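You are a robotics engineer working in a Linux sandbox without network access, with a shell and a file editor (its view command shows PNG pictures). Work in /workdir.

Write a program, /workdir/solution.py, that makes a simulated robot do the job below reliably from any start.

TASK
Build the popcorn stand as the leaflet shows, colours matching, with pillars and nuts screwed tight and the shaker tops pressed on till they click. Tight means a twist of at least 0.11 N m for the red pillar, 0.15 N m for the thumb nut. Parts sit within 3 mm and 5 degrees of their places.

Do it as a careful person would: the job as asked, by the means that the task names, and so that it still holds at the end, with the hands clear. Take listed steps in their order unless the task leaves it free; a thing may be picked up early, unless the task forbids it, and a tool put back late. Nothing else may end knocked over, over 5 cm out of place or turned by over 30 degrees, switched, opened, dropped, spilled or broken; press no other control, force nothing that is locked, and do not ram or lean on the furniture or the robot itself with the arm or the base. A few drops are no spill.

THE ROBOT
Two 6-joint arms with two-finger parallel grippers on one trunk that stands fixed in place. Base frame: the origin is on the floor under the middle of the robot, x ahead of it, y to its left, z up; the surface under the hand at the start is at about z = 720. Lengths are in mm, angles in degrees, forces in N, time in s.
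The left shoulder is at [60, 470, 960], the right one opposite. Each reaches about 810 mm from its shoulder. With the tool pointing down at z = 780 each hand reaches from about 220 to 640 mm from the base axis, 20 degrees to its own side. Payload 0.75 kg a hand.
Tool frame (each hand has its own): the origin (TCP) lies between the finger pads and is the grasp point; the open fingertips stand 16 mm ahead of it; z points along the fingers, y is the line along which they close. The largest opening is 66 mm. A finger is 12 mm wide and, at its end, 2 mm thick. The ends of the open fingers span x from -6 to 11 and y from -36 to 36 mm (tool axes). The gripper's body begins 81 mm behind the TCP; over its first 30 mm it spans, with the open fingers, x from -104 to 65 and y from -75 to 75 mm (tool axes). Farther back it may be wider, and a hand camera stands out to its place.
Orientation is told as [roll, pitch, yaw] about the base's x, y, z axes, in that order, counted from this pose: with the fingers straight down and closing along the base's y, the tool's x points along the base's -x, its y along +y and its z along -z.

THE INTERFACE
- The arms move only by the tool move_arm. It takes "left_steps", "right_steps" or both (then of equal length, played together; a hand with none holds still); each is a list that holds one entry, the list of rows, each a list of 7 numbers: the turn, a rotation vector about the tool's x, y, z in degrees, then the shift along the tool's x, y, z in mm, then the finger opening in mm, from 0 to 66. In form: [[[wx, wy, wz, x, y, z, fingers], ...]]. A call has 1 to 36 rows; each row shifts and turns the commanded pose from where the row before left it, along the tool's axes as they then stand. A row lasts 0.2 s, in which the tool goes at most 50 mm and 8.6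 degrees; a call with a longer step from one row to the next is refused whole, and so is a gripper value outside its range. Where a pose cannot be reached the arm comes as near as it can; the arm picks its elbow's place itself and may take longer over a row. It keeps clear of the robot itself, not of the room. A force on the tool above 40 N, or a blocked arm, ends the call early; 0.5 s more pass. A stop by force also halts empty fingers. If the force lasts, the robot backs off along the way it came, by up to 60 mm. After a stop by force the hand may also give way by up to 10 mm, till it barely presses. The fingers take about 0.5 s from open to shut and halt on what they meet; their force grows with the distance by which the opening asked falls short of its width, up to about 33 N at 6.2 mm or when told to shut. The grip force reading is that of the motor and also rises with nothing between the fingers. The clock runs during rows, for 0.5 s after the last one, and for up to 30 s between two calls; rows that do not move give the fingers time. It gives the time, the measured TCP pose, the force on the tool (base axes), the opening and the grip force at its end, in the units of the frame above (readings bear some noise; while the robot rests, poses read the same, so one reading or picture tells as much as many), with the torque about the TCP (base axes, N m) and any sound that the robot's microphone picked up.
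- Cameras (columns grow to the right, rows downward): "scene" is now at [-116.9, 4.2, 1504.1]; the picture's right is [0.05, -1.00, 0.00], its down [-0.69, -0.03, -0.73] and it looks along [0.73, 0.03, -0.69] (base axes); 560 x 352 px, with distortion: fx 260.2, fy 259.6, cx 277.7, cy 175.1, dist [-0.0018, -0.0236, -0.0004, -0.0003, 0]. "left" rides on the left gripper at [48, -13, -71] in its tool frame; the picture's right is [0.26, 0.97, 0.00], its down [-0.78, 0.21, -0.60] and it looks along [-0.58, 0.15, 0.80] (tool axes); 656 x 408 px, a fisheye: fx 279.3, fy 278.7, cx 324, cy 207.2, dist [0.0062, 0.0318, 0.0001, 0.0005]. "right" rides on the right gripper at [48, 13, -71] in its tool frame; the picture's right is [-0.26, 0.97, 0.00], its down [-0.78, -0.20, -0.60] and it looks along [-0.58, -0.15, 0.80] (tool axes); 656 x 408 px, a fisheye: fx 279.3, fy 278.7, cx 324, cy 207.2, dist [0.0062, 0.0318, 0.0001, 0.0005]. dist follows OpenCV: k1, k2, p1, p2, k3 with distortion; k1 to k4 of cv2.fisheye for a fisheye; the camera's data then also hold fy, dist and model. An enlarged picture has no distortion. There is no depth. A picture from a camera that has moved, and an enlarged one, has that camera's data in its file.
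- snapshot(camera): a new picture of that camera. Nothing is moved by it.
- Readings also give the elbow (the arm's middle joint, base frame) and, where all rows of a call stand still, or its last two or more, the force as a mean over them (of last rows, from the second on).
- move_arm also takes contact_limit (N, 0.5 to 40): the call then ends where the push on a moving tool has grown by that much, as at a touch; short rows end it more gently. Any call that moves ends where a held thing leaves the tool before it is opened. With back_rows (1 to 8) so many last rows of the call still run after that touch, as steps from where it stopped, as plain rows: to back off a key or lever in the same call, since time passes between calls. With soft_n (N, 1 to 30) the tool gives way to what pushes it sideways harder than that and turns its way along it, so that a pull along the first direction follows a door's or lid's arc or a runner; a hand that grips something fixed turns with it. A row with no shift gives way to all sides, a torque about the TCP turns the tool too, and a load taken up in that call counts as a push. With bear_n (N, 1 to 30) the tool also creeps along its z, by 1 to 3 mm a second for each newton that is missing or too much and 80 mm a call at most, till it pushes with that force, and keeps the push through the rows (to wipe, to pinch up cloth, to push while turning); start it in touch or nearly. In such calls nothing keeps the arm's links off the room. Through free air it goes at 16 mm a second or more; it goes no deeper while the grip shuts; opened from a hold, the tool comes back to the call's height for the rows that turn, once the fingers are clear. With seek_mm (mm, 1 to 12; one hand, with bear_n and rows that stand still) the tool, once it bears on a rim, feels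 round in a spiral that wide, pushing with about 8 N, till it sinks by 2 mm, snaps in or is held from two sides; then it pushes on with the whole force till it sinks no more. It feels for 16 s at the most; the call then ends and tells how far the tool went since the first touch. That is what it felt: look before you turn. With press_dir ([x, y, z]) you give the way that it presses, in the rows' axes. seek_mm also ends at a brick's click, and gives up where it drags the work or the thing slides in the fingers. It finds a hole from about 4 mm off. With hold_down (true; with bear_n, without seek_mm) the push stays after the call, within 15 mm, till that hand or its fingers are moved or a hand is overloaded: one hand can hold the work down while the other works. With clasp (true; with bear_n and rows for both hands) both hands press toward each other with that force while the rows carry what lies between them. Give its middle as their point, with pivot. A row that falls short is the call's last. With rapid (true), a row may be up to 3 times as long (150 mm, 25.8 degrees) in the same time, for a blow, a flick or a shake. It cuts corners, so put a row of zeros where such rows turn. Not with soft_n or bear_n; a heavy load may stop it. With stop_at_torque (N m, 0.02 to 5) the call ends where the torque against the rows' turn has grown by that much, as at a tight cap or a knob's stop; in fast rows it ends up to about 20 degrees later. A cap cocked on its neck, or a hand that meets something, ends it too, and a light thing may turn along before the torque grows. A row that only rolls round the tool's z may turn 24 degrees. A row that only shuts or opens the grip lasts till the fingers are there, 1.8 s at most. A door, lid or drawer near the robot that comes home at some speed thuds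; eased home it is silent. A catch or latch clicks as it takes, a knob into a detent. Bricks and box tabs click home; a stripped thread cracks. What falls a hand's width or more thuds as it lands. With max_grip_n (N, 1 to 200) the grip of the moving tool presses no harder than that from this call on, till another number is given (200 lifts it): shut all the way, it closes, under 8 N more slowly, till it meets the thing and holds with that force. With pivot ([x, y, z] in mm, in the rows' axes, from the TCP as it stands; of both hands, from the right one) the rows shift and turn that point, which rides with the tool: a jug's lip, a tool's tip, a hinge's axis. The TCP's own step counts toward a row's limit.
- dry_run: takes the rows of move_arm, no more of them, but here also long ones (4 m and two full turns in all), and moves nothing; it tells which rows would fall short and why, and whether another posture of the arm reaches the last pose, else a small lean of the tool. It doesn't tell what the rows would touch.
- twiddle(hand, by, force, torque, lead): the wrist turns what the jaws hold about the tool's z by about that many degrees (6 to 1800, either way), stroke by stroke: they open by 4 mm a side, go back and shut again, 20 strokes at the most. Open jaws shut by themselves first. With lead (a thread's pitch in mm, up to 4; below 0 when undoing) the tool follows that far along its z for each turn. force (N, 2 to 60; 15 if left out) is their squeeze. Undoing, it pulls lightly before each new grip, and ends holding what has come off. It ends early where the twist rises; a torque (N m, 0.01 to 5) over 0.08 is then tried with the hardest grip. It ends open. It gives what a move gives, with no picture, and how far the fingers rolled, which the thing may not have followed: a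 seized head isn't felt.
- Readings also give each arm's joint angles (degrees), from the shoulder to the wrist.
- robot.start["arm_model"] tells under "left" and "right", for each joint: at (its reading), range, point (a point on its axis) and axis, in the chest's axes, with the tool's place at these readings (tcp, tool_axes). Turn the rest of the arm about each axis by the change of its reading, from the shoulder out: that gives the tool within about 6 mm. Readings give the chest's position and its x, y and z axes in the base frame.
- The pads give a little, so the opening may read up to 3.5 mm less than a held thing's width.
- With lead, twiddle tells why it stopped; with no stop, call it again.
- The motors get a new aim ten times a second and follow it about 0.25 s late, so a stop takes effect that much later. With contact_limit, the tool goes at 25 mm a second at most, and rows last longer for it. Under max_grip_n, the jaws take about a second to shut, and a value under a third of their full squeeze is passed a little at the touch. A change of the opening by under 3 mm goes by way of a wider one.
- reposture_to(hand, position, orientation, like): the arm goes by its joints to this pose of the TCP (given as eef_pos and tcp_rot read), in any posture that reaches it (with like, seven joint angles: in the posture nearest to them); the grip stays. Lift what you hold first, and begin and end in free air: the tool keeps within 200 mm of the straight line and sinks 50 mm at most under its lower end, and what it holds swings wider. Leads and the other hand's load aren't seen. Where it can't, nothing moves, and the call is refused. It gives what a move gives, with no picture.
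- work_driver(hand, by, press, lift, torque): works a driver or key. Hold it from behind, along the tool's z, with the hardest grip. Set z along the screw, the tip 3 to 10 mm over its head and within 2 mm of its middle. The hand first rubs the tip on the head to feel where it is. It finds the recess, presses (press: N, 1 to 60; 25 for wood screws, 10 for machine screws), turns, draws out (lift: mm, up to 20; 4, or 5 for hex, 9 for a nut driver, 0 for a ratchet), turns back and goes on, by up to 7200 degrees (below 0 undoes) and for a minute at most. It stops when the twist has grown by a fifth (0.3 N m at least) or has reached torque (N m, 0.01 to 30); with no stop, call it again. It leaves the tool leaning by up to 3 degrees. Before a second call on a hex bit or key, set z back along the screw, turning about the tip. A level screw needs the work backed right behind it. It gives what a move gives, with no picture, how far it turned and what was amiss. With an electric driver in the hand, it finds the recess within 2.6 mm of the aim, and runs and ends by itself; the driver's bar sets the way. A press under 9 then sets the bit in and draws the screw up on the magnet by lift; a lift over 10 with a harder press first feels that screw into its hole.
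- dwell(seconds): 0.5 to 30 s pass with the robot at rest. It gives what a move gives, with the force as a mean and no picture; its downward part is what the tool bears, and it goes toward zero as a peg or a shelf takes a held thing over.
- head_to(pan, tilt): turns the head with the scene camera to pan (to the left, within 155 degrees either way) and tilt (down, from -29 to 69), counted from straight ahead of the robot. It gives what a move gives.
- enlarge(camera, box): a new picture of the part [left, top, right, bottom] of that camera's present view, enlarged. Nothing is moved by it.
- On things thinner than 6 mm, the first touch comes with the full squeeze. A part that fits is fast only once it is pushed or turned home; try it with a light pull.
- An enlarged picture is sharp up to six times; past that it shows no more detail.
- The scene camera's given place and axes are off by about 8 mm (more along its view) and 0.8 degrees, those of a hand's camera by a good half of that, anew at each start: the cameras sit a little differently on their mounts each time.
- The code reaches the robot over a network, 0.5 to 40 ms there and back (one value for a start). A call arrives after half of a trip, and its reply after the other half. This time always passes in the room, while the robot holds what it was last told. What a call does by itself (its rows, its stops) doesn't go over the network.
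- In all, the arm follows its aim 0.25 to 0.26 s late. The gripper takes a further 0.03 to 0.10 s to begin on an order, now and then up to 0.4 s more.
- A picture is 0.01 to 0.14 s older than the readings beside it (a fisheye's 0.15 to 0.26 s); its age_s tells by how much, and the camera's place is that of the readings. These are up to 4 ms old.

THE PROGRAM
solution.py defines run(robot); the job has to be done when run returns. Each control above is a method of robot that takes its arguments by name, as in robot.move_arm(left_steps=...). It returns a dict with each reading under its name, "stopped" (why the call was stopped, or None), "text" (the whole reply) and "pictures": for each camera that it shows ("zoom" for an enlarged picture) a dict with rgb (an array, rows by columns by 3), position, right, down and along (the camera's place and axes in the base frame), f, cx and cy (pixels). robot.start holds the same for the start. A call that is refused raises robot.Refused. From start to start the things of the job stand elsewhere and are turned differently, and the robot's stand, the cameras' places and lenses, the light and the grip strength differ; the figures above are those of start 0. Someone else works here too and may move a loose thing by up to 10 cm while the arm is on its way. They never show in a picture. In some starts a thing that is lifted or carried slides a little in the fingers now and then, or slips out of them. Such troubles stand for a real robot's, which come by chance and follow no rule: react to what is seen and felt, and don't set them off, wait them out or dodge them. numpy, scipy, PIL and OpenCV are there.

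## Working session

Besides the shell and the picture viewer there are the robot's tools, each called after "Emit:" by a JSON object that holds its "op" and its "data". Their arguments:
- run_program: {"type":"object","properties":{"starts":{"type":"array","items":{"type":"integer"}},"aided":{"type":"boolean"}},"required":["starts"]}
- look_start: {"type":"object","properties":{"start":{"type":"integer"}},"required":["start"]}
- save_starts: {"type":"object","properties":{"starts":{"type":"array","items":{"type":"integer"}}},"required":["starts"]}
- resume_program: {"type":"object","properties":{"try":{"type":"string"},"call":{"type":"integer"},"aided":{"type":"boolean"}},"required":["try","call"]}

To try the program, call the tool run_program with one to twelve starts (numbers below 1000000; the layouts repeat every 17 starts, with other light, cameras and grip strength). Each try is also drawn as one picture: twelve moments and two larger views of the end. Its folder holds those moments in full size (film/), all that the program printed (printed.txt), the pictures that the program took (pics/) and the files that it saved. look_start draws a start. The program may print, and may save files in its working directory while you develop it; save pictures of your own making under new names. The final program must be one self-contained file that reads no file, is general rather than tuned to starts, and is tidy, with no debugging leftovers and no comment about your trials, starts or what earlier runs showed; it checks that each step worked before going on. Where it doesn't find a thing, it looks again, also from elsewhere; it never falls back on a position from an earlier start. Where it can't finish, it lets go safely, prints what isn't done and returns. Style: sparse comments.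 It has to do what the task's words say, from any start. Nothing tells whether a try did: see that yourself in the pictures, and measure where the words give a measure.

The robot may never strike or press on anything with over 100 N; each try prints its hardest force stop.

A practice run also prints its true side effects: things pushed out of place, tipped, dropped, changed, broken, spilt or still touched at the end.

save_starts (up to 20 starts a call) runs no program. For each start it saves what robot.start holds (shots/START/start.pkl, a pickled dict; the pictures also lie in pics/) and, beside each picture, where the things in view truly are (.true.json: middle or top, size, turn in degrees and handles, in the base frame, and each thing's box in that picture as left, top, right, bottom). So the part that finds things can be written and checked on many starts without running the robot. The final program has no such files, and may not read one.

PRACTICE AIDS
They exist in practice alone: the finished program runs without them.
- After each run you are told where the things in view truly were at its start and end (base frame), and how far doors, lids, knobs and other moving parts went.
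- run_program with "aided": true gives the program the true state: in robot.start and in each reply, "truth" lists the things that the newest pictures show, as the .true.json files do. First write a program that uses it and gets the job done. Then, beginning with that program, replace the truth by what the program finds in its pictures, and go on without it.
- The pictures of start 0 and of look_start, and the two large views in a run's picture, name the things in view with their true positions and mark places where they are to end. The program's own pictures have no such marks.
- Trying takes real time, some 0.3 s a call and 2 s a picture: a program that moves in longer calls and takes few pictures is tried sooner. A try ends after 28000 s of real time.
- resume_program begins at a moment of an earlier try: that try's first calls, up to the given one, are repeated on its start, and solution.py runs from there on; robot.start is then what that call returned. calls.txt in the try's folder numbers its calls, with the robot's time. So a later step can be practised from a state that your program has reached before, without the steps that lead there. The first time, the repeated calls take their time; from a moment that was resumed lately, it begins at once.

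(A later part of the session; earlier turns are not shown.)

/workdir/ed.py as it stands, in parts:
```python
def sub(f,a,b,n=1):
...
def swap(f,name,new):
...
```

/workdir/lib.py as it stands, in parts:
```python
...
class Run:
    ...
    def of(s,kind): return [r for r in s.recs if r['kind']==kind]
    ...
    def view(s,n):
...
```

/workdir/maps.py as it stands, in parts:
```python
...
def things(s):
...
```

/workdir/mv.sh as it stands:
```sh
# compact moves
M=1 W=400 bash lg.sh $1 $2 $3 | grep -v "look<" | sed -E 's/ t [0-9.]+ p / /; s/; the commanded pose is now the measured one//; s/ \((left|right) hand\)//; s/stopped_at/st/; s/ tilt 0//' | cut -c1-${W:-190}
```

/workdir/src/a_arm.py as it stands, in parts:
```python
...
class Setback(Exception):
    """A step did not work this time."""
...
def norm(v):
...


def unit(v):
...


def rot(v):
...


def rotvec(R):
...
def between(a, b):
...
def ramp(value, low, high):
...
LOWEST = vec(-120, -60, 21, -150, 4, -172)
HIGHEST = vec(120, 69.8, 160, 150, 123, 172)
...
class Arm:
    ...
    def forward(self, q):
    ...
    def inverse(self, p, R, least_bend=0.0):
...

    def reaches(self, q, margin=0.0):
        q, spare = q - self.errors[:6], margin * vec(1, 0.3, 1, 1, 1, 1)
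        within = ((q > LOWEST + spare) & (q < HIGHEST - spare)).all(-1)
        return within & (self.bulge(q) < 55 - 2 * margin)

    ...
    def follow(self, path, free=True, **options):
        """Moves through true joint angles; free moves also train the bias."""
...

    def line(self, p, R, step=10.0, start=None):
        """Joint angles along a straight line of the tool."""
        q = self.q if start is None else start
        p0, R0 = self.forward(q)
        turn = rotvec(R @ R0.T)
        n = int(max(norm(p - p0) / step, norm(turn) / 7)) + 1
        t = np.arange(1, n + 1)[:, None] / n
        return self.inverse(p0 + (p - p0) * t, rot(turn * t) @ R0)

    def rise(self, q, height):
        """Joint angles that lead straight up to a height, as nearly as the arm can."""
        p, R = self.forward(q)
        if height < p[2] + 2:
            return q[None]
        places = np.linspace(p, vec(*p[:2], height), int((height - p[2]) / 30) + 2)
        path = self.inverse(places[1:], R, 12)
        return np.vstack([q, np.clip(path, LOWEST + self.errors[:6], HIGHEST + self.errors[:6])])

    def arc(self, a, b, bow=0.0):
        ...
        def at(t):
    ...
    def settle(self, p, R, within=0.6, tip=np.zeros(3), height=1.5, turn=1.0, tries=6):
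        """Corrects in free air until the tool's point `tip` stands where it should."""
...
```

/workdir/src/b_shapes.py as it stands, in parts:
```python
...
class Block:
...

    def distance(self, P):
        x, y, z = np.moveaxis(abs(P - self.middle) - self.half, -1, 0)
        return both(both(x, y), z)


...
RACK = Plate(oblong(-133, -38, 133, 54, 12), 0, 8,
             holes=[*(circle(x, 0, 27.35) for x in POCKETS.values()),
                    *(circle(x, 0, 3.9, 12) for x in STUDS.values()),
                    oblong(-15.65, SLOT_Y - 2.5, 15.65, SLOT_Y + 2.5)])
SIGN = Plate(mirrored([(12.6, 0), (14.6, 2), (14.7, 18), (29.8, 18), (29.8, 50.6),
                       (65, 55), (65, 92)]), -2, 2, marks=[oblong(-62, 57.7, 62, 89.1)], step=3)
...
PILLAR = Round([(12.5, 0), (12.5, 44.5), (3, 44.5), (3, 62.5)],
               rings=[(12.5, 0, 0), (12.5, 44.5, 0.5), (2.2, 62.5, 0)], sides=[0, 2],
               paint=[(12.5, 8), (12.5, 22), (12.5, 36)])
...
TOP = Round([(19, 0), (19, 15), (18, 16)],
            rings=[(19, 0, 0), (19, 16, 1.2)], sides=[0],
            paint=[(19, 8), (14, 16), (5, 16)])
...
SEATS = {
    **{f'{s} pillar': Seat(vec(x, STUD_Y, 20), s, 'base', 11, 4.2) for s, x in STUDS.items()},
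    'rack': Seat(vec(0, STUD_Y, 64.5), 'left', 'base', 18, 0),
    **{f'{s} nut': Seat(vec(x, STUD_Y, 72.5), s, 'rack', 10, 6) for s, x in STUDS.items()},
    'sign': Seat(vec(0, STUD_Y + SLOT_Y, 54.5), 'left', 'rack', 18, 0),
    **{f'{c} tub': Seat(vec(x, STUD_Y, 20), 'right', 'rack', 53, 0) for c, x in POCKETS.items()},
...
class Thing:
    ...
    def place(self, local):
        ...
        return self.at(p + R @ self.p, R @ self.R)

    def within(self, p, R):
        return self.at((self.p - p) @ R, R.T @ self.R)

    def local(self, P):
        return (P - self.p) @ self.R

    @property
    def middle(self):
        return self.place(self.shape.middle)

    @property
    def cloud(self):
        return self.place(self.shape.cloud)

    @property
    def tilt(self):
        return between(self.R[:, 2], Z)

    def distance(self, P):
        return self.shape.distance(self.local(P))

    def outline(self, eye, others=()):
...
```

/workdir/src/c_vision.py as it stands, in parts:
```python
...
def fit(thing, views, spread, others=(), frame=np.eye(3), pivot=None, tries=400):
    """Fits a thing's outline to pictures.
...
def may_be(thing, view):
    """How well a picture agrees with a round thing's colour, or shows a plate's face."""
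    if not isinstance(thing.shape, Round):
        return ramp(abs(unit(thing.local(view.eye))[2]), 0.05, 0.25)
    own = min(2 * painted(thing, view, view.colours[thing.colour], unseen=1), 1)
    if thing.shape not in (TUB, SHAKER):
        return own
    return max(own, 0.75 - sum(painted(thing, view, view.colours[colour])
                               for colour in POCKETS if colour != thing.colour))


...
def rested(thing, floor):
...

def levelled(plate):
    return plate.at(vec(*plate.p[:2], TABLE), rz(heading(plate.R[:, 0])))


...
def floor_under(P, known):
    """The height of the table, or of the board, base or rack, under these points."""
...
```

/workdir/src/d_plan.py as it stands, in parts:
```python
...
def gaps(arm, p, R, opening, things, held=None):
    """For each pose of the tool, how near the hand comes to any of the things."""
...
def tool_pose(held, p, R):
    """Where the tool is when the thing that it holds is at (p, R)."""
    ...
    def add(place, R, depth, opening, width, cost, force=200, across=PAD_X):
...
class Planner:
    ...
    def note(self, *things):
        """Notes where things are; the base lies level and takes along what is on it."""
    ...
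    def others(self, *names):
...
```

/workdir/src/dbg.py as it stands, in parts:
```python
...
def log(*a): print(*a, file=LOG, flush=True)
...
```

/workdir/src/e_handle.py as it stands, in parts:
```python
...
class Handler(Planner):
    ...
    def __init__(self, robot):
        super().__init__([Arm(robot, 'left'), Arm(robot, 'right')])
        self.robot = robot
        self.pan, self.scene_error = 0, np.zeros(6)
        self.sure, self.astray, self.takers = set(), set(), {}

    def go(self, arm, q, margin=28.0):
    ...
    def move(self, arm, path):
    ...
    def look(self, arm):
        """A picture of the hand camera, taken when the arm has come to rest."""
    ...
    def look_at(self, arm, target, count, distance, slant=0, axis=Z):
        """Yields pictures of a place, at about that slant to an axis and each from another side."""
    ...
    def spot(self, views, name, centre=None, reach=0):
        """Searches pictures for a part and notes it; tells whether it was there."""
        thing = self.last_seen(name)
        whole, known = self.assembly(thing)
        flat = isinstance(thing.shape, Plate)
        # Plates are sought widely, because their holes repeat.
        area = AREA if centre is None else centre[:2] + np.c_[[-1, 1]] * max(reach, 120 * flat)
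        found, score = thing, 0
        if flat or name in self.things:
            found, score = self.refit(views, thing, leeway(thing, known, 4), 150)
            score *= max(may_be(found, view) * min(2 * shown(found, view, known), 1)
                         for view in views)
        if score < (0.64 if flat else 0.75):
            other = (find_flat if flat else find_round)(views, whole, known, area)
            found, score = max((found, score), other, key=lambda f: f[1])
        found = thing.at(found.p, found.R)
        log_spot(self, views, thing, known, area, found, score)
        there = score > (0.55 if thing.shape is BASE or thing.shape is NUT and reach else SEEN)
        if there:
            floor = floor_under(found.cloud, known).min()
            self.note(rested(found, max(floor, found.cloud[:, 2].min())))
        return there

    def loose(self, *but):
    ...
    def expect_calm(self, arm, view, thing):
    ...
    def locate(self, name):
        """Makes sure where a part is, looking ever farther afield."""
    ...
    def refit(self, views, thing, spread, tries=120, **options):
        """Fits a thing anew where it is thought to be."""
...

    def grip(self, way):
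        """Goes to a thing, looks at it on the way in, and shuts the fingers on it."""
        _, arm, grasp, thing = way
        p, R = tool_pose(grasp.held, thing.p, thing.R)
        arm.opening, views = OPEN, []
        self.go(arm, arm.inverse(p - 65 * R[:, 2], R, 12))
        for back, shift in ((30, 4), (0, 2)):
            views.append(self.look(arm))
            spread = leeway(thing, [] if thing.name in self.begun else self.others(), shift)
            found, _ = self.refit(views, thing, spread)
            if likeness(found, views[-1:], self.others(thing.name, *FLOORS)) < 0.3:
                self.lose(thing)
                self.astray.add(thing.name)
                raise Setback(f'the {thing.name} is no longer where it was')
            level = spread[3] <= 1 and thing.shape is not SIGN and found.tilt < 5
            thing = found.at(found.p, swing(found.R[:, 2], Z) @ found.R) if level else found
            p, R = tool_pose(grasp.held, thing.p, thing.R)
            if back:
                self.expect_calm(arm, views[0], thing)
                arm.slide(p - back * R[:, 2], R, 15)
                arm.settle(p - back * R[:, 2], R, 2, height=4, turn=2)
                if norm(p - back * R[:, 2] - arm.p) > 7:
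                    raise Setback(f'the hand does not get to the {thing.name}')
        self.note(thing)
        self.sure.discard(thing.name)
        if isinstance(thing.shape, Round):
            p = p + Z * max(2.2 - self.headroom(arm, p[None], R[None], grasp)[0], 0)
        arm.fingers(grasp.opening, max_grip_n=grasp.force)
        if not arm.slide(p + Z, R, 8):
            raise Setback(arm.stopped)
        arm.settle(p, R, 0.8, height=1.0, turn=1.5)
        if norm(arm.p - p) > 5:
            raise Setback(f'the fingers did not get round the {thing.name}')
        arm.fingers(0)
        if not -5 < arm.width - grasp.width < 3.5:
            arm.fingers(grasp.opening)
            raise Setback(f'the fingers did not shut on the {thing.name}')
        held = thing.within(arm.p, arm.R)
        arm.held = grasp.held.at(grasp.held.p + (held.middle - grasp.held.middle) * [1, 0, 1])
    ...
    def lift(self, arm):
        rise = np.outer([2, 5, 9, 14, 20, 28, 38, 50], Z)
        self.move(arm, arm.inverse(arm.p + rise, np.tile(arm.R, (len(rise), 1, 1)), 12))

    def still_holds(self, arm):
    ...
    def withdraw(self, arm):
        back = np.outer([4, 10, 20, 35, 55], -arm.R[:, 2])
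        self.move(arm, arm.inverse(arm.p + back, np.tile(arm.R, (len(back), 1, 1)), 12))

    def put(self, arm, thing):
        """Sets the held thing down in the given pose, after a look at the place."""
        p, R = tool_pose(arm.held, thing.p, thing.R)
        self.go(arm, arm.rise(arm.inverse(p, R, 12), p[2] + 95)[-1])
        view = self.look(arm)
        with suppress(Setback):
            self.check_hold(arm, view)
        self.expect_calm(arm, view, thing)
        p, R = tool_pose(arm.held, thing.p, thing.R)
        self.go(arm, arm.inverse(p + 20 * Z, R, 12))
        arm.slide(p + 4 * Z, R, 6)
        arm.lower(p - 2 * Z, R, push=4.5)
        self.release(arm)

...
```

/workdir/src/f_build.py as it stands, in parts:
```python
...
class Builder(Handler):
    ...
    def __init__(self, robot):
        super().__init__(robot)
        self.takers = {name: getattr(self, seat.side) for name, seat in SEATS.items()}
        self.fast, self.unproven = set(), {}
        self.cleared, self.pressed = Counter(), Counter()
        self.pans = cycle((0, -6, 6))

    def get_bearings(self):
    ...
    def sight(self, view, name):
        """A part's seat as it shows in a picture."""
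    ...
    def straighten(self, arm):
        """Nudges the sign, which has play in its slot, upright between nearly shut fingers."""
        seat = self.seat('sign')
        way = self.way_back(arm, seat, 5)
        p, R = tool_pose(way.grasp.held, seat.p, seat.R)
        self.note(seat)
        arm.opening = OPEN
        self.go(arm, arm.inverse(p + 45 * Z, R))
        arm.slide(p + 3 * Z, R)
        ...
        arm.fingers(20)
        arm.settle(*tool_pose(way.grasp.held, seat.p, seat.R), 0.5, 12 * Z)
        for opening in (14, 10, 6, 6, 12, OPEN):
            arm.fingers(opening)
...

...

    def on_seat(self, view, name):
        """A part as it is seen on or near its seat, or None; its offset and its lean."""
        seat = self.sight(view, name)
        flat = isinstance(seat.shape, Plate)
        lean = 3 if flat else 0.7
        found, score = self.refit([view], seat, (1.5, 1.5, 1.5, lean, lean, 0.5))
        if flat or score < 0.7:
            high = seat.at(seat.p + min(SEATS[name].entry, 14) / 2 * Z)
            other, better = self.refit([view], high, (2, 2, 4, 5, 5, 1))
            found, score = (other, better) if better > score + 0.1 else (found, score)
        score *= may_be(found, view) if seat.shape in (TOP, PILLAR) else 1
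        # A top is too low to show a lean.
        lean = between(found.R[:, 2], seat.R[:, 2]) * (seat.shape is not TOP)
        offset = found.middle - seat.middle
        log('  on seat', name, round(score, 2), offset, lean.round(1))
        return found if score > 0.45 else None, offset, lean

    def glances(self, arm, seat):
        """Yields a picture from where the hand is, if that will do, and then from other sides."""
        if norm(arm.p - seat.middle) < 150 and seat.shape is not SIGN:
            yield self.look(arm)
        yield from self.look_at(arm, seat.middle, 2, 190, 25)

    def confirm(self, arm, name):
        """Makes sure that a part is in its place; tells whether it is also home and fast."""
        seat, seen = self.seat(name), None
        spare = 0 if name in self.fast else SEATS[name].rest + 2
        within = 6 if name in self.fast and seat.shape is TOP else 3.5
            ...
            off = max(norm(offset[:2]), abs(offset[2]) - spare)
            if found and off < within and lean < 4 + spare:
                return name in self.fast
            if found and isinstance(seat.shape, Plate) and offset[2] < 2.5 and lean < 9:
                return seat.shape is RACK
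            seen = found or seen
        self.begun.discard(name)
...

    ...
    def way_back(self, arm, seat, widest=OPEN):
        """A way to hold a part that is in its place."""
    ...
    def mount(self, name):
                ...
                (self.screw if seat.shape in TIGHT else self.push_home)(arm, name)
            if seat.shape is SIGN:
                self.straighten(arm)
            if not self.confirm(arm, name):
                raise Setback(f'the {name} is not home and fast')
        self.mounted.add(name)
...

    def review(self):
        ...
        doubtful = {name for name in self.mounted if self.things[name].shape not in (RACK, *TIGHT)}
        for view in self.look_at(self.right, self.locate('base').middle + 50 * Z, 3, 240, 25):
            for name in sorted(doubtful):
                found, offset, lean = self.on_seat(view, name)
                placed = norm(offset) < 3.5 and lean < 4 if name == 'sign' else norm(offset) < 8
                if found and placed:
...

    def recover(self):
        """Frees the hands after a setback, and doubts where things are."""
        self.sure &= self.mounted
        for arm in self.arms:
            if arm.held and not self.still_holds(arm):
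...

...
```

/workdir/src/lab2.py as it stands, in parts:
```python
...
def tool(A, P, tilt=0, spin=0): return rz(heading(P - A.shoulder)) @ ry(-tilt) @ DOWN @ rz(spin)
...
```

View /workdir/v/a.png

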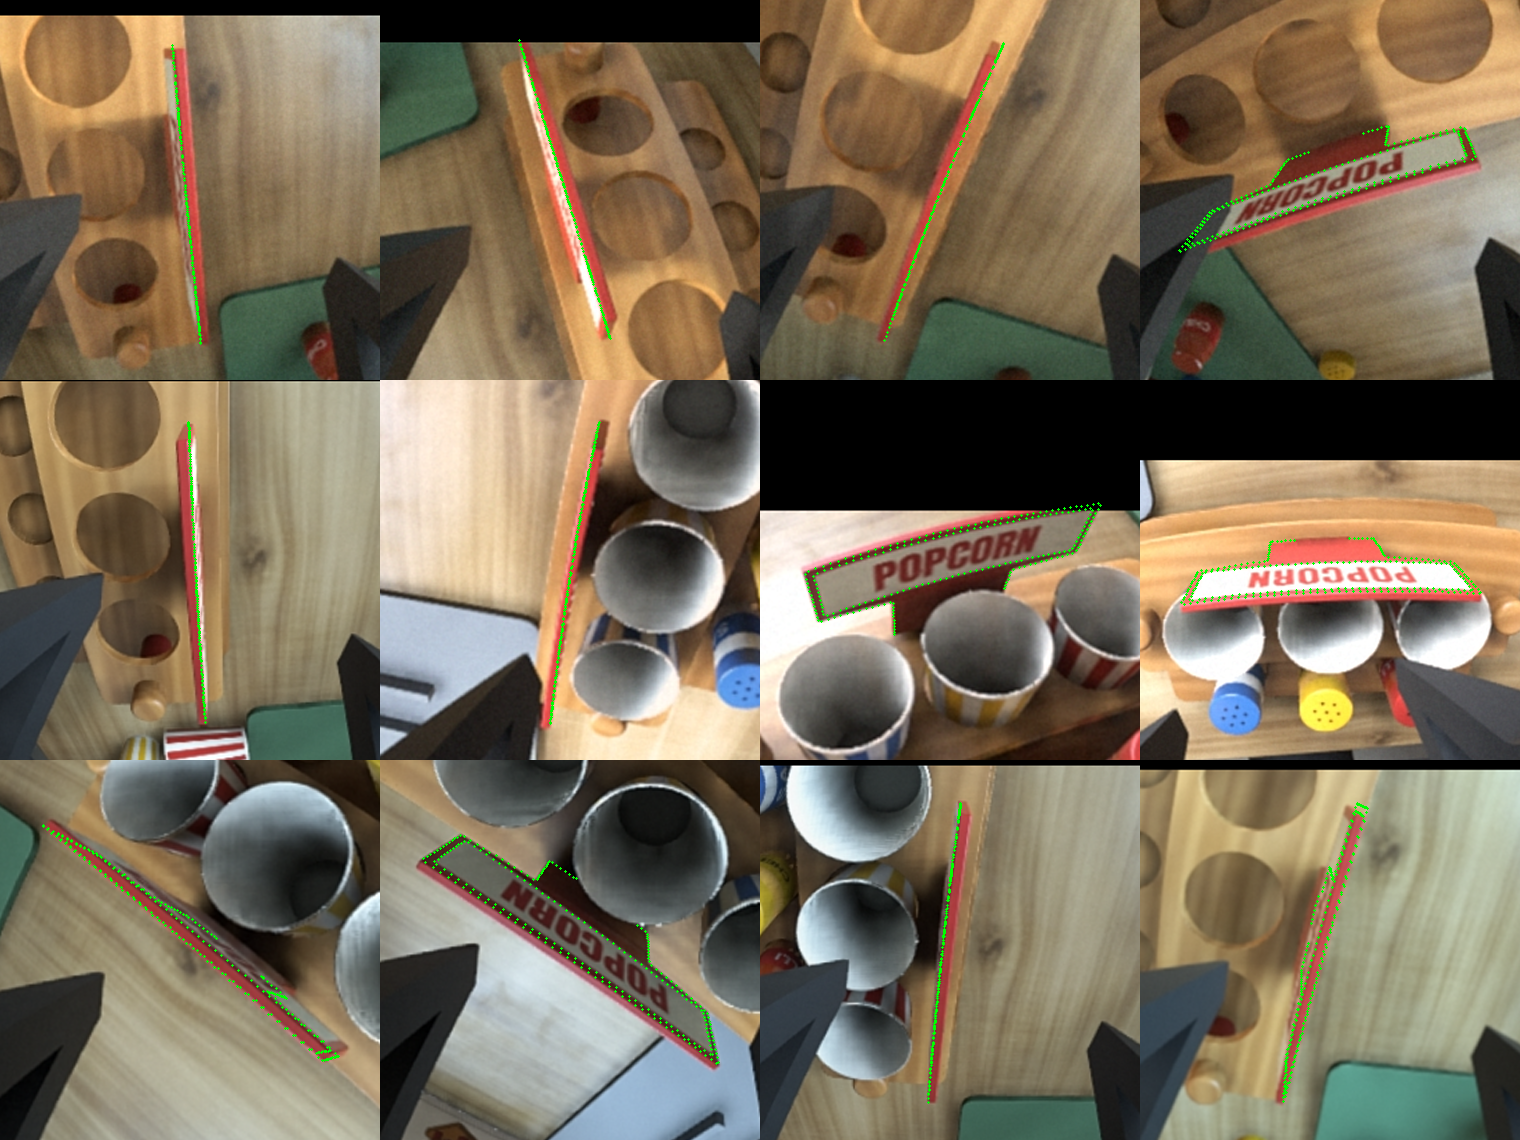

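```bash
cd /workdir; W=150 bash mv.sh 042_start1052 846 870 | sed -E 's/ T \[[^]]*\]//' | grep -v -e "spot" -e travel;  W=150 bash mv.sh 042_start1052 1519 1533 | sed -E 's/ T \[[^]]*\]//' | grep -v -e "spot" -e travel; export OMP_NUM_THREADS=1 OPENBLAS_NUM_THREADS=1; python - <<'E'
from lib import *
for d in sorted(glob.glob('runs/04[012]*')):
    if d[-4:] in('1013','1009','1018','1023'): continue
    R=Run(d[5:]); done=set(); out=[]
    for r in R.of('fit'):
        if r['who'] in('on_seat','<listcomp>') and r['thing'].name=='sign' and r['n'] not in done:
            done.add(r['n']); f=r['found']; t=r['thing']; e=R.by[r['views'][-1]['V']]['eye']
            out.append('%d f%.2f s%.2f l%.1f %s'%(r['n'],unit(t.local(e)-t.shape.middle)[2],r['score'],rotvec(f.R@t.R.T)[1],r['true']['tilt'] if r['true'] else ''))
    T=[next((t['tilt'] for t in v['truth'] if 'sign' in t['name'] and t['centre'][2]==820),None) for v in R.of('view')]
    T=[t for t in T if t is not None]
    print(d[5:],' | '.join(out),[a for a,b in zip(T,[None]+T) if a!=b])
E
```

```text
  846 l lower<push_home 1 [380.6 -40.9 823.3] z [45.4 -1.7] q6 -106 F [-1.9 2.6 5.7] w 58.9 33.5 
  847 l lower<push_home 1 [380.6 -41 823.2] z [45.5 -1.7] q6 -106 F [-5 7.2 9] w 58.9 32.9 
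  848 l lower<push_home 1 [380.6 -41 823.1] z [45.8 -1.8] q6 -107 F [-2.9 2.6 10] w 58.9 33.4 
  849 l let_go<release 1 [380.6 -41.1 823.1] z [45.8 -1.8] q6 -106 F [-4.7 9.3 4.5] w 58.9 33.2 
  850 l fingers<let_go 2 [380.2 -40.9 822.9] z [45.7 -1.7] q6 -106 F [-1.2 3.9 0.2] w 65.9 0.1 
  851 l withdraw<release 6 [335.4 -40.8 852.5] z [45.5 -2.1] q6 -107 F [2.2 -10.5 -4.7] w 65.9 0.1 
  853 l slide<straighten 5 [393.4 1.5 870.7] z [0.3 -0.2] q6 37 F [0.9 -1 2.9] w 65.9 0.1 
 fit 855 sight base 0.76 d [-1.7 -0.2 0.2] r [-0.2 -0 -0.2] 
 fit 855 sight rack 0.89 d [-0.1 0.1 -0] r [0.1 0 -0.1] 
  856 l fingers<straighten 2 [392.8 2.2 867.8] z [0.1 0.1] q6 37 F [-3.7 4.9 0.6] w 20.0 0.1 
  857 l settle<straighten 1 [391.3 3.1 864] z [-0.4 0.5] q6 38 F [-4.1 5.3 0.5] w 20.0 0.0 
  858 l settle<straighten 1 [391.3 2.3 863.8] z [-0.4 0.3] q6 38 F [6.3 -8.9 -0.5] w 20.0 0.2 
  859 l fingers<straighten 2 [391.3 2.2 862.7] z [-0.3 0.2] q6 38 F [9.1 -14.1 0.5] w 14.0 0.0 
  860 l fingers<straighten 2 [391.6 1.6 867.8] z [-0.3 0.2] q6 38 F [-4 6.6 -2.8] w 10.0 0.0 
  861 l fingers<straighten 2 [391.5 1.6 868] z [-0.3 0.2] q6 38 F [4.2 -6.3 1.1] w 7.0 0.2 
  862 l fingers<straighten 2 [391.5 1.6 868] z [-0.3 0.2] q6 38 F [4.7 -5.8 -0.5] w 7.0 0.0 
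  863 l fingers<straighten 2 [391.4 1.6 868.2] z [-0.3 0.2] q6 38 F [0.4 1.3 -0.9] w 11.9 0.1 
  864 l fingers<straighten 2 [391.4 1.5 868.3] z [-0.3 0.2] q6 38 F [1.3 -1.6 -0.1] w 65.6 0.1 
  865 l withdraw<straighten 6 [391.5 1.5 917] z [-0.3 0.3] q6 38 F [-1.9 2.5 -1.4] w 65.6 0.0 
 fit 869 sight base 0.78 d [0.3 -0.4 0.5] r [-0.2 -0.1 0.2] 
 fit 869 sight rack 0.79 d [-0.1 0.2 0.1] r [0.1 0 -0.1] 
 fit 869 on_seat sign 0.87 d [-2.3 0.1 0.1] r [-0.2 3.3 -0.3] 
 fit 869 on_seat sign 0.86 d [-1.9 0.1 0.4] r [-0.2 3.4 -0.3] 
 on seat sign 0.87 [-2.32 0.09 0.13] 3.3
STEP 869 t 1130.5 real 2199 mount blue tub
  1520 l slide<straighten 4 [390.6 3.2 868] z [0.1 0.1] q6 38 F [1.3 -2.5 2.4] w 65.6 0.0 
 fit 1522 sight base 0.59 d [-0.7 -1.1 0.7] r [0.1 -0.2 -0.3] 
 fit 1522 sight rack 0.63 d [-0.5 0.6 -0.1] r [-0 0 0.2] 
  1523 l fingers<straighten 2 [390.5 3.1 864.8] z [-0.1 0.2] q6 38 F [1.7 -1.9 1.5] w 20.0 0.0 
  1524 l settle<straighten 1 [391 2.3 865.2] z [0.1 0] q6 38 F [-5.3 8.8 -0.2] w 20.0 0.0 
  1525 l settle<straighten 1 [390.6 1.2 865.9] z [-0 -0.3] q6 38 F [-4.1 7.1 0.8] w 20.0 0.1 
  1526 l fingers<straighten 2 [390.9 1.3 865.8] z [0.1 -0.2] q6 38 F [-5.3 5.4 0.6] w 13.8 0.1 
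  1527 l fingers<straighten 2 [390.8 0.2 865.6] z [-0 -0.6] q6 38 F [-0.7 -0.3 2.5] w 9.7 0.2 
  1528 l fingers<straighten 2 [391 -0.1 865.6] z [0 -0.6] q6 38 F [-7.8 9.8 0] w 5.4 0.0 
  1529 l fingers<straighten 2 [391 -0.2 865.5] z [0 -0.6] q6 38 F [-5.5 9.2 -1.1] w 5.4 0.0 
  1530 l fingers<straighten 2 [390.9 -0.1 865.4] z [-0 -0.6] q6 38 F [0.3 -1.6 1] w 12.4 0.0 
  1531 l fingers<straighten 2 [391 -0 865.4] z [0 -0.6] q6 38 F [-6.5 9.2 -1.2] w 65.9 0.1 
  1532 l withdraw<straighten 6 [392.2 0.1 915.6] z [0 -0.3] q6 38 F [-6.1 7.6 -1.8] w 65.9 0.0 
040_start1005 849 f0.10 s0.86 l-7.3 0 | 859 f0.39 s0.85 l0.8 0 | 1333 f0.41 s0.80 l0.1 0 [0]
040_start1006 1201 f-0.05 s0.92 l3.5 0 | 1212 f0.19 s0.70 l-0.4 0 | 1774 f0.12 s0.92 l-9.7 0 | 1778 f0.50 s0.79 l-2.2 0 [0]
040_start1008 886 f0.02 s0.95 l-2.1 0 | 897 f0.22 s0.74 l-0.8 0 | 1522 f0.30 s0.79 l0.5 0 [0]
040_start1016 965 f0.04 s0.82 l2.7 0 | 969 f-0.10 s0.73 l1.5 0 | 979 f0.14 s0.78 l-0.1 0 | 1500 f0.09 s0.90 l-6.4 0 | 1503 f-0.14 s0.86 l0.3 0 [0]
040_start1017 858 f0.09 s0.72 l-0.4 0 | 869 f0.31 s0.75 l-1.3 0 | 1317 f-0.03 s0.98 l1.3 0 [5, 0]
040_start1019 1035 f0.06 s0.77 l1.2 0 | 1510 f0.26 s0.79 l0.1 0 [0]
041_start1024 1273 f-0.01 s0.90 l0.1 0 | 1808 f0.12 s0.81 l0.1 0 [0]
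041_start1026 1154 f0.04 s0.54 l-1.6 0 | 1157 f0.45 s0.84 l-0.1 0 | 1669 f0.59 s0.86 l1.2 0 [0]
041_start1027 1184 f0.03 s0.94 l-1.2 0 | 1690 f0.28 s0.62 l-0.9 0 [0]
041_start1028 1501 f0.29 s0.65 l-1.1 0 | 2029 f0.06 s0.94 l-4.6 0 | 2033 f-0.13 s0.69 l-0.8 0 [0, 6, 0]
041_start1030 1131 f-0.40 s0.95 l0.1 0 | 1666 f0.10 s0.90 l-7.4 0 | 1669 f0.55 s0.88 l0.1 0 [3, 0]
041_start1031 1533 f0.01 s0.69 l5.5 0 | 1543 f0.17 s0.76 l-0.3 0 | 2024 f0.07 s0.89 l-4.9 0 | 2028 f0.50 s0.66 l-2.5 0 [0]
041_start1035 1111 f0.02 s0.92 l-1.2 0 [0]
042_start1037 882 f0.02 s0.97 l-0.7  | 1340 f-0.08 s0.82 l5.4  | 1343 f0.50 s0.69 l-2.7  []
042_start1038 793 f0.06 s0.62 l0.9  | 1240 f0.30 s0.90 l0.2  []
042_start1039 951 f-0.03 s0.89 l2.5  | 1410 f0.68 s0.84 l0.6  []
042_start1040 946 f0.09 s0.72 l-0.3  | 949 f0.45 s0.89 l0.4  | 1457 f0.13 s0.81 l0.1  []
042_start1042 849 f-0.43 s0.77 l2.1  | 1391 f0.64 s0.85 l1.0  []
042_start1046 975 f0.06 s0.80 l2.3  | 1477 f0.59 s0.84 l0.3  []
042_start1049 830 f0.33 s0.91 l0.2  | 1360 f0.08 s0.54 l-3.4  | 1363 f0.52 s0.67 l-2.4  []
042_start1051 882 f-0.01 s0.92 l-0.1  | 1403 f0.05 s0.89 l-3.2  []
042_start1052 869 f-0.05 s0.87 l3.3  | 1502 f0.09 s0.64 l-6.3  | 1506 f0.58 s0.93 l-4.8  | 1509 f-0.26 s0.75 l-4.9  | 1514 f0.20 s0.74 l-6.8  | 1518 f0.45 s0.90 l-5.4  | 1535 f0.04 s0.98 l-1.6  []
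042_start1053 1023 f0.09 s0.90 l-6.3  | 1033 f-0.08 s0.87 l6.0  | 1052 f0.02 s0.93 l-1.8  | 1062 f0.31 s0.76 l-1.3  | 1564 f0.12 s0.82 l-0.2  []
```

```bash
cd /workdir && export OMP_NUM_THREADS=1 OPENBLAS_NUM_THREADS=1; python - <<'E'
from lib import *
for d in sorted(glob.glob('runs/04[012]*')):
    if d[-4:] in('1013','1009','1018','1023'): continue
    R=Run(d[5:]); done=set(); out=[]
    for r in R.of('fit'):
        if r['who'] in('on_seat','<listcomp>') and r['thing'].name=='sign' and r['n'] not in done:
            done.add(r['n']); f=r['found']; t=r['thing']; e=R.by[r['views'][-1]['V']]['eye']; k=unit(t.local(e)-t.shape.middle)[2]
            if abs(k)<.19: continue
            v=R.view(r['views'][-1]); o=[]
            for sp in ((.3,.3,.5,.3,3,.5),(.05,.05,.1,.05,3,.5)):
                g,s=fit(t,[v],sp,r['known'],pivot=t.p+14*Z,tries=120); o.append('s%.2f l%.1f %s'%(s,rotvec(g.R@t.R.T)[1],(g.middle-t.middle).round(1)[::2]))
            print(d[-4:],'%d f%.2f s%.2f l%.1f'%(r['n'],k,r['score'],rotvec(f.R@t.R.T)[1]),(f.middle-t.middle).round(1)[::2],'|',' | '.join(o))
E
```

```text
1005 859 f0.39 s0.85 l0.8 [-0.1 -1.8] | s0.82 l-0.1 [-0.1 -0.6] | s0.77 l-0.3 [-0.2 -0. ]
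1005 1333 f0.41 s0.80 l0.1 [ 0.3 -0.6] | s0.75 l0.1 [ 0.1 -0.1] | s0.72 l0.0 [ 0. -0.]
1006 1778 f0.50 s0.79 l-2.2 [ 1.1 -2.2] | s0.78 l-0.3 [-0.1 -0.2] | s0.75 l-0.4 [-0.2 -0. ]
1008 897 f0.22 s0.74 l-0.8 [-0.3 -0.6] | s0.75 l-0.9 [-0.3 -0.2] | s0.73 l-0.8 [-0.4 -0. ]
1008 1522 f0.30 s0.79 l0.5 [ 0.1 -0.4] | s0.77 l0.3 [ 0.2 -0.2] | s0.76 l0.3 [ 0.2 -0. ]
1017 869 f0.31 s0.75 l-1.3 [ 0.5 -1.7] | s0.86 l0.1 [ 0.1 -0.3] | s0.75 l0.0 [ 0. -0.]
1019 1510 f0.26 s0.79 l0.1 [ 0.1 -0.5] | s0.72 l0.2 [ 0.2 -0.3] | s0.69 l0.2 [ 0.1 -0. ]
1026 1157 f0.45 s0.84 l-0.1 [ 0.9 -1.4] | s0.86 l0.6 [ 0.4 -0.6] | s0.79 l0.2 [ 0.1 -0. ]
1026 1669 f0.59 s0.86 l1.2 [-0.3 -0.9] | s0.92 l0.0 [-0.1 -0.2] | s0.91 l-0.2 [-0.1 -0. ]
1027 1690 f0.28 s0.62 l-0.9 [-0.2 -1.1] | s0.63 l0.2 [-0.  -0.3] | s0.60 l-0.0 [-0. -0.]
1028 1501 f0.29 s0.65 l-1.1 [ 0.3 -1.6] | s0.62 l-0.9 [-0.2 -0.3] | s0.55 l-0.8 [-0.4 -0. ]
1030 1131 f-0.40 s0.95 l0.1 [-0.2 -0.8] | s0.94 l0.1 [ 0.  -0.3] | s0.91 l0.2 [ 0.1 -0. ]
1030 1669 f0.55 s0.88 l0.1 [ 0.2 -0.8] | s0.88 l-0.2 [-0.2 -0.1] | s0.88 l-0.3 [-0.2 -0. ]
1031 2028 f0.50 s0.66 l-2.5 [ 0.5 -0.8] | s0.73 l0.2 [ 0.1 -0. ] | s0.73 l0.1 [ 0.1 -0. ]
1037 1343 f0.50 s0.69 l-2.7 [ 1.2 -0.6] | s0.73 l0.6 [ 0.3 -0. ] | s0.74 l0.6 [ 0.3 -0. ]
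1038 1240 f0.30 s0.90 l0.2 [ 0.1 -0.4] | s0.87 l0.1 [ 0.1 -0.3] | s0.83 l0.0 [ 0. -0.]
1039 1410 f0.68 s0.84 l0.6 [ 0.7 -1.4] | s0.81 l0.1 [ 0.1 -0.6] | s0.76 l-0.4 [-0.2 -0. ]
1040 949 f0.45 s0.89 l0.4 [ 0.7 -1.5] | s0.79 l0.1 [ 0.2 -0.3] | s0.77 l0.1 [0. 0.]
1042 849 f-0.43 s0.77 l2.1 [-0.7 -2.1] | s0.93 l0.4 [ 0.2 -0.3] | s0.93 l0.5 [ 0.3 -0. ]
1042 1391 f0.64 s0.85 l1.0 [ 0.7 -1.5] | s0.83 l0.4 [ 0.2 -0.6] | s0.81 l-0.1 [-0.1 -0. ]
1046 1477 f0.59 s0.84 l0.3 [-0.1 -0.8] | s0.86 l-0.3 [-0.2 -0.2] | s0.87 l-0.5 [-0.3 -0. ]
1049 830 f0.33 s0.91 l0.2 [ 0.7 -1.1] | s0.89 l0.4 [ 0.4 -0.6] | s0.84 l0.3 [ 0.2 -0. ]
1049 1363 f0.52 s0.67 l-2.4 [ 1.3 -1.2] | s0.79 l0.4 [0.2 0.2] | s0.80 l0.5 [0.3 0. ]
1052 1506 f0.58 s0.93 l-4.8 [-1.9 -1.8] | s0.91 l-5.0 [-2.8 -0.6] | s0.89 l-5.3 [-3.  -0.2]
1052 1509 f-0.26 s0.75 l-4.9 [-1.7 -1.6] | s0.72 l-4.1 [-2.  -0.7] | s0.67 l-3.8 [-2.1 -0.1]
1052 1514 f0.20 s0.74 l-6.8 [2.  0.6] | s0.60 l-2.4 [-1.4 -0. ] | s0.57 l-2.3 [-1.3 -0. ]
1052 1518 f0.45 s0.90 l-5.4 [-1.9 -1.4] | s0.87 l-4.9 [-2.6 -0.6] | s0.87 l-4.9 [-2.8 -0.1]
1053 1062 f0.31 s0.76 l-1.3 [ 0.4 -1.6] | s0.81 l0.1 [ 0.  -0.2] | s0.69 l0.0 [ 0. -0.]
```

```bash
cd /workdir && grep -n ", 12)" src/[aef]_*.py && python - <<'E'
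from ed import *
# nearest pose, slide raises
sub('a','''    def reaches(self, q, margin=0.0):
''','''    def nearest(self, p, R):
        """Joint angles that come as near to a pose as the arm can."""
        return np.clip(self.inverse(p, R, 12), LOWEST + self.errors[:6], HIGHEST + self.errors[:6])

    def reaches(self, q, margin=0.0):
''')
sub('a','''        path = self.inverse(places[1:], R, 12)
        return np.vstack([q, np.clip(path, LOWEST + self.errors[:6], HIGHEST + self.errors[:6])])
''','''        return np.vstack([q, self.nearest(places[1:], R)])
''')
swap('a','slide','''
    def slide(self, p, R, step=10.0):
        path = self.line(p, R, step)
        if not self.reaches(path, -2.5).all():
            raise Setback('a place is out of reach')
        if not self.follow(path):
            raise Setback(self.stopped)
''')
sub('a','''    def line(self, p, R, step=10.0, start=None):
        """Joint angles along a straight line of the tool."""
        q = self.q if start is None else start
        p0, R0 = self.forward(q)
        turn = rotvec(R @ R0.T)
        n = int(max(norm(p - p0) / step, norm(turn) / 7)) + 1
        t = np.arange(1, n + 1)[:, None] / n
        return self.inverse(p0 + (p - p0) * t, rot(turn * t) @ R0)
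''','''    def line(self, p, R, step):
        """Joint angles along a straight line of the tool."""
        turn = rotvec(R @ self.R.T)
        n = int(max(norm(p - self.p) / step, norm(turn) / 7)) + 1
        t = np.arange(1, n + 1)[:, None] / n
        return self.inverse(self.p + (p - self.p) * t, rot(turn * t) @ self.R)
''')
sub('e','''        if not arm.slide(p + Z, R, 8):
            raise Setback(arm.stopped)
''','''        arm.slide(p + Z, R, 8)
''')
sub('e','arm.inverse(p - 65 * R[:, 2], R, 12)','arm.nearest(p - 65 * R[:, 2], R)')
sub('e','''        rise = np.outer([2, 5, 9, 14, 20, 28, 38, 50], Z)
        self.move(arm, arm.inverse(arm.p + rise, np.tile(arm.R, (len(rise), 1, 1)), 12))
''','''        self.move(arm, arm.nearest(arm.p + np.outer([2, 5, 9, 14, 20, 28, 38, 50], Z), arm.R))
''')
sub('e','''        back = np.outer([4, 10, 20, 35, 55], -arm.R[:, 2])
        self.move(arm, arm.inverse(arm.p + back, np.tile(arm.R, (len(back), 1, 1)), 12))
''','''        self.move(arm, arm.nearest(arm.p - np.outer([4, 10, 20, 35, 55], arm.R[:, 2]), arm.R))
''')
sub('e','arm.rise(arm.inverse(p, R, 12)','arm.rise(arm.nearest(p, R)')
sub('e','arm.inverse(p + 20 * Z, R, 12)','arm.nearest(p + 20 * Z, R)')
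# sign
swap('f','on_seat','''
    def on_seat(self, view, name):
        """A part as it is seen on or near its seat, or None; its offset and its lean."""
        seat = self.sight(view, name)
        spread, pivot = (1.5, 1.5, 1.5, 0.7, 0.7, 0.5), None
        if seat.shape is RACK:
            spread = 1.5, 1.5, 1.5, 3, 3, 0.5
        elif seat.shape is SIGN:
            spread, pivot = (0.3, 0.3, 0.5, 0.5, 3, 0.5), seat.p + 14 * Z
        found, score = self.refit([view], seat, spread, pivot=pivot)
        if score < 0.7:
            high = seat.at(seat.p + min(SEATS[name].entry, 14) / 2 * Z)
            other, better = self.refit([view], high, (2, 2, 4, 5, 5, 1))
            found, score = (other, better) if better > score + 0.1 else (found, score)
        score *= may_be(found, view) if seat.shape in (TOP, PILLAR, SIGN) else 1
        # A top is too low to show a lean.
        lean = between(found.R[:, 2], seat.R[:, 2]) * (seat.shape is not TOP)
        offset = found.middle - seat.middle
        log('  on seat', name, round(score, 2), offset, lean.round(1))
        return found if score > 0.45 else None, offset, lean
''')
sub('c','return ramp(abs(unit(thing.local(view.eye))[2]), 0.05, 0.25)','return ramp(abs(unit(view.eye - thing.middle) @ thing.R[:, 2]), 0.15, 0.33)')
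sub('b','''    def distance(self, P):
        return self.shape.distance(self.local(P))
''','''    @property
    def aspect(self):
        """The direction from which the thing shows well."""
        return Z + 0.7 * self.R[:, 2] * (self.shape is SIGN)

    def distance(self, P):
        return self.shape.distance(self.local(P))
''')
swap('f','glances','''
    def glances(self, arm, seat):
        """Yields a picture from where the hand is, if that will do, and then from other sides."""
        if seat.shape is SIGN:
            yield from self.look_at(arm, seat.middle, 3, 190, axis=seat.aspect)
            return
        if norm(arm.p - seat.middle) < 150:
            yield self.look(arm)
        yield from self.look_at(arm, seat.middle, 2, 190, 25)
''')
sub('f','off < within and lean < 4 + spare:','off < within and lean < 3 + spare:')
sub('f','''            if found and isinstance(seat.shape, Plate) and offset[2] < 2.5 and lean < 9:
''','''            if found and isinstance(seat.shape, Plate) and offset[2] < 2.5 and lean < 9:
                self.note(found if seat.shape is SIGN else seat)
''')
sub('f','''        for view in self.look_at(self.right, self.locate('base').middle + 50 * Z, 3, 240, 25):
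''','''        middle = self.locate('base').middle + 50 * Z
        for view in self.look_at(self.right, middle, 3, 240, 10, self.seat('sign').aspect):
''')
sub('f',"norm(offset) < 3.5 and lean < 4 if name","norm(offset) < 3.5 and lean < 3 if name")
sub('f','''            if seat.shape is SIGN:
                self.straighten(arm)
''','''            else:
                self.straighten(arm)
''')
sub('f','''        way = self.way_back(arm, seat, 5)
''','''        self.nudge -= np.sign(seat.local(self.things['sign'].middle)[2])
        way = self.way_back(arm, seat, 5)
''')
sub('f','''        arm.settle(*tool_pose(way.grasp.held, seat.p, seat.R), 0.5, 12 * Z)
''','''        arm.settle(*tool_pose(way.grasp.held, seat.place(self.nudge * Z), seat.R), 0.5, 12 * Z)
''')
sub('f','''        self.pans = cycle((0, -6, 6))
''','''        self.pans, self.nudge = cycle((0, -6, 6)), 0.0
''')
# replanning
sub('e','''        if there:
            floor = floor_under(found.cloud, known).min()
            self.note(rested(found, max(floor, found.cloud[:, 2].min())))
        return there
''','''        if there:
            self.note(unsunk(found, known))
        return there
''')
sub('c','''def levelled(plate):
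''','''def unsunk(thing, known):
    return rested(thing, max(floor_under(thing.cloud, known).min(), thing.cloud[:, 2].min()))


def levelled(plate):
''')
sub('e','''    def grip(self, way):
''','''    def check_way(self, way, thing):
        """Gives up a way to take a thing if it does not suit the thing as seen from close by."""
        _, arm, grasp, planned = way
        p, R = map(np.array, zip(*(tool_pose(grasp.held, t.p, t.R) for t in (planned, thing))))
        before, now = gaps(arm, p, R, grasp.opening, self.others(thing.name))
        cramped = norm(rotvec(R[0].T @ R[1])) > 5 and now < min(before - 4, -1)
        if cramped or not arm.reaches(arm.inverse(p[1], R[1]), -2):
            self.note(unsunk(thing, self.others(thing.name)))
            self.fresh.add(thing.name)
            raise Setback(f'the {thing.name} has to be taken another way')

    def grip(self, way):
''')
sub('e','''            if back:
                self.expect_calm(arm, views[0], thing)
''','''            self.check_way(way, thing)
            if back:
                self.expect_calm(arm, views[0], thing)
''')
sub('e','''        self.sure, self.astray, self.takers = set(), set(), {}
''','''        self.sure, self.fresh, self.astray, self.takers = set(), set(), set(), {}
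''')
sub('f','''        self.sure &= self.mounted
''','''        self.sure, self.fresh = self.sure & self.mounted | self.fresh, set()
''')
E
python build.py final && python lint.py
```

```text
src/a_arm.py:267:        path = self.inverse(places[1:], R, 12)
src/e_handle.py:234:        self.go(arm, arm.inverse(p - 65 * R[:, 2], R, 12))
src/e_handle.py:279:        self.move(arm, arm.inverse(arm.p + rise, np.tile(arm.R, (len(rise), 1, 1)), 12))
src/e_handle.py:295:        self.move(arm, arm.inverse(arm.p + back, np.tile(arm.R, (len(back), 1, 1)), 12))
src/e_handle.py:300:        self.go(arm, arm.rise(arm.inverse(p, R, 12), p[2] + 95)[-1])
src/e_handle.py:306:        self.go(arm, arm.inverse(p + 20 * Z, R, 12))
long lines []
2145 lines
unused def run
unused global run
```

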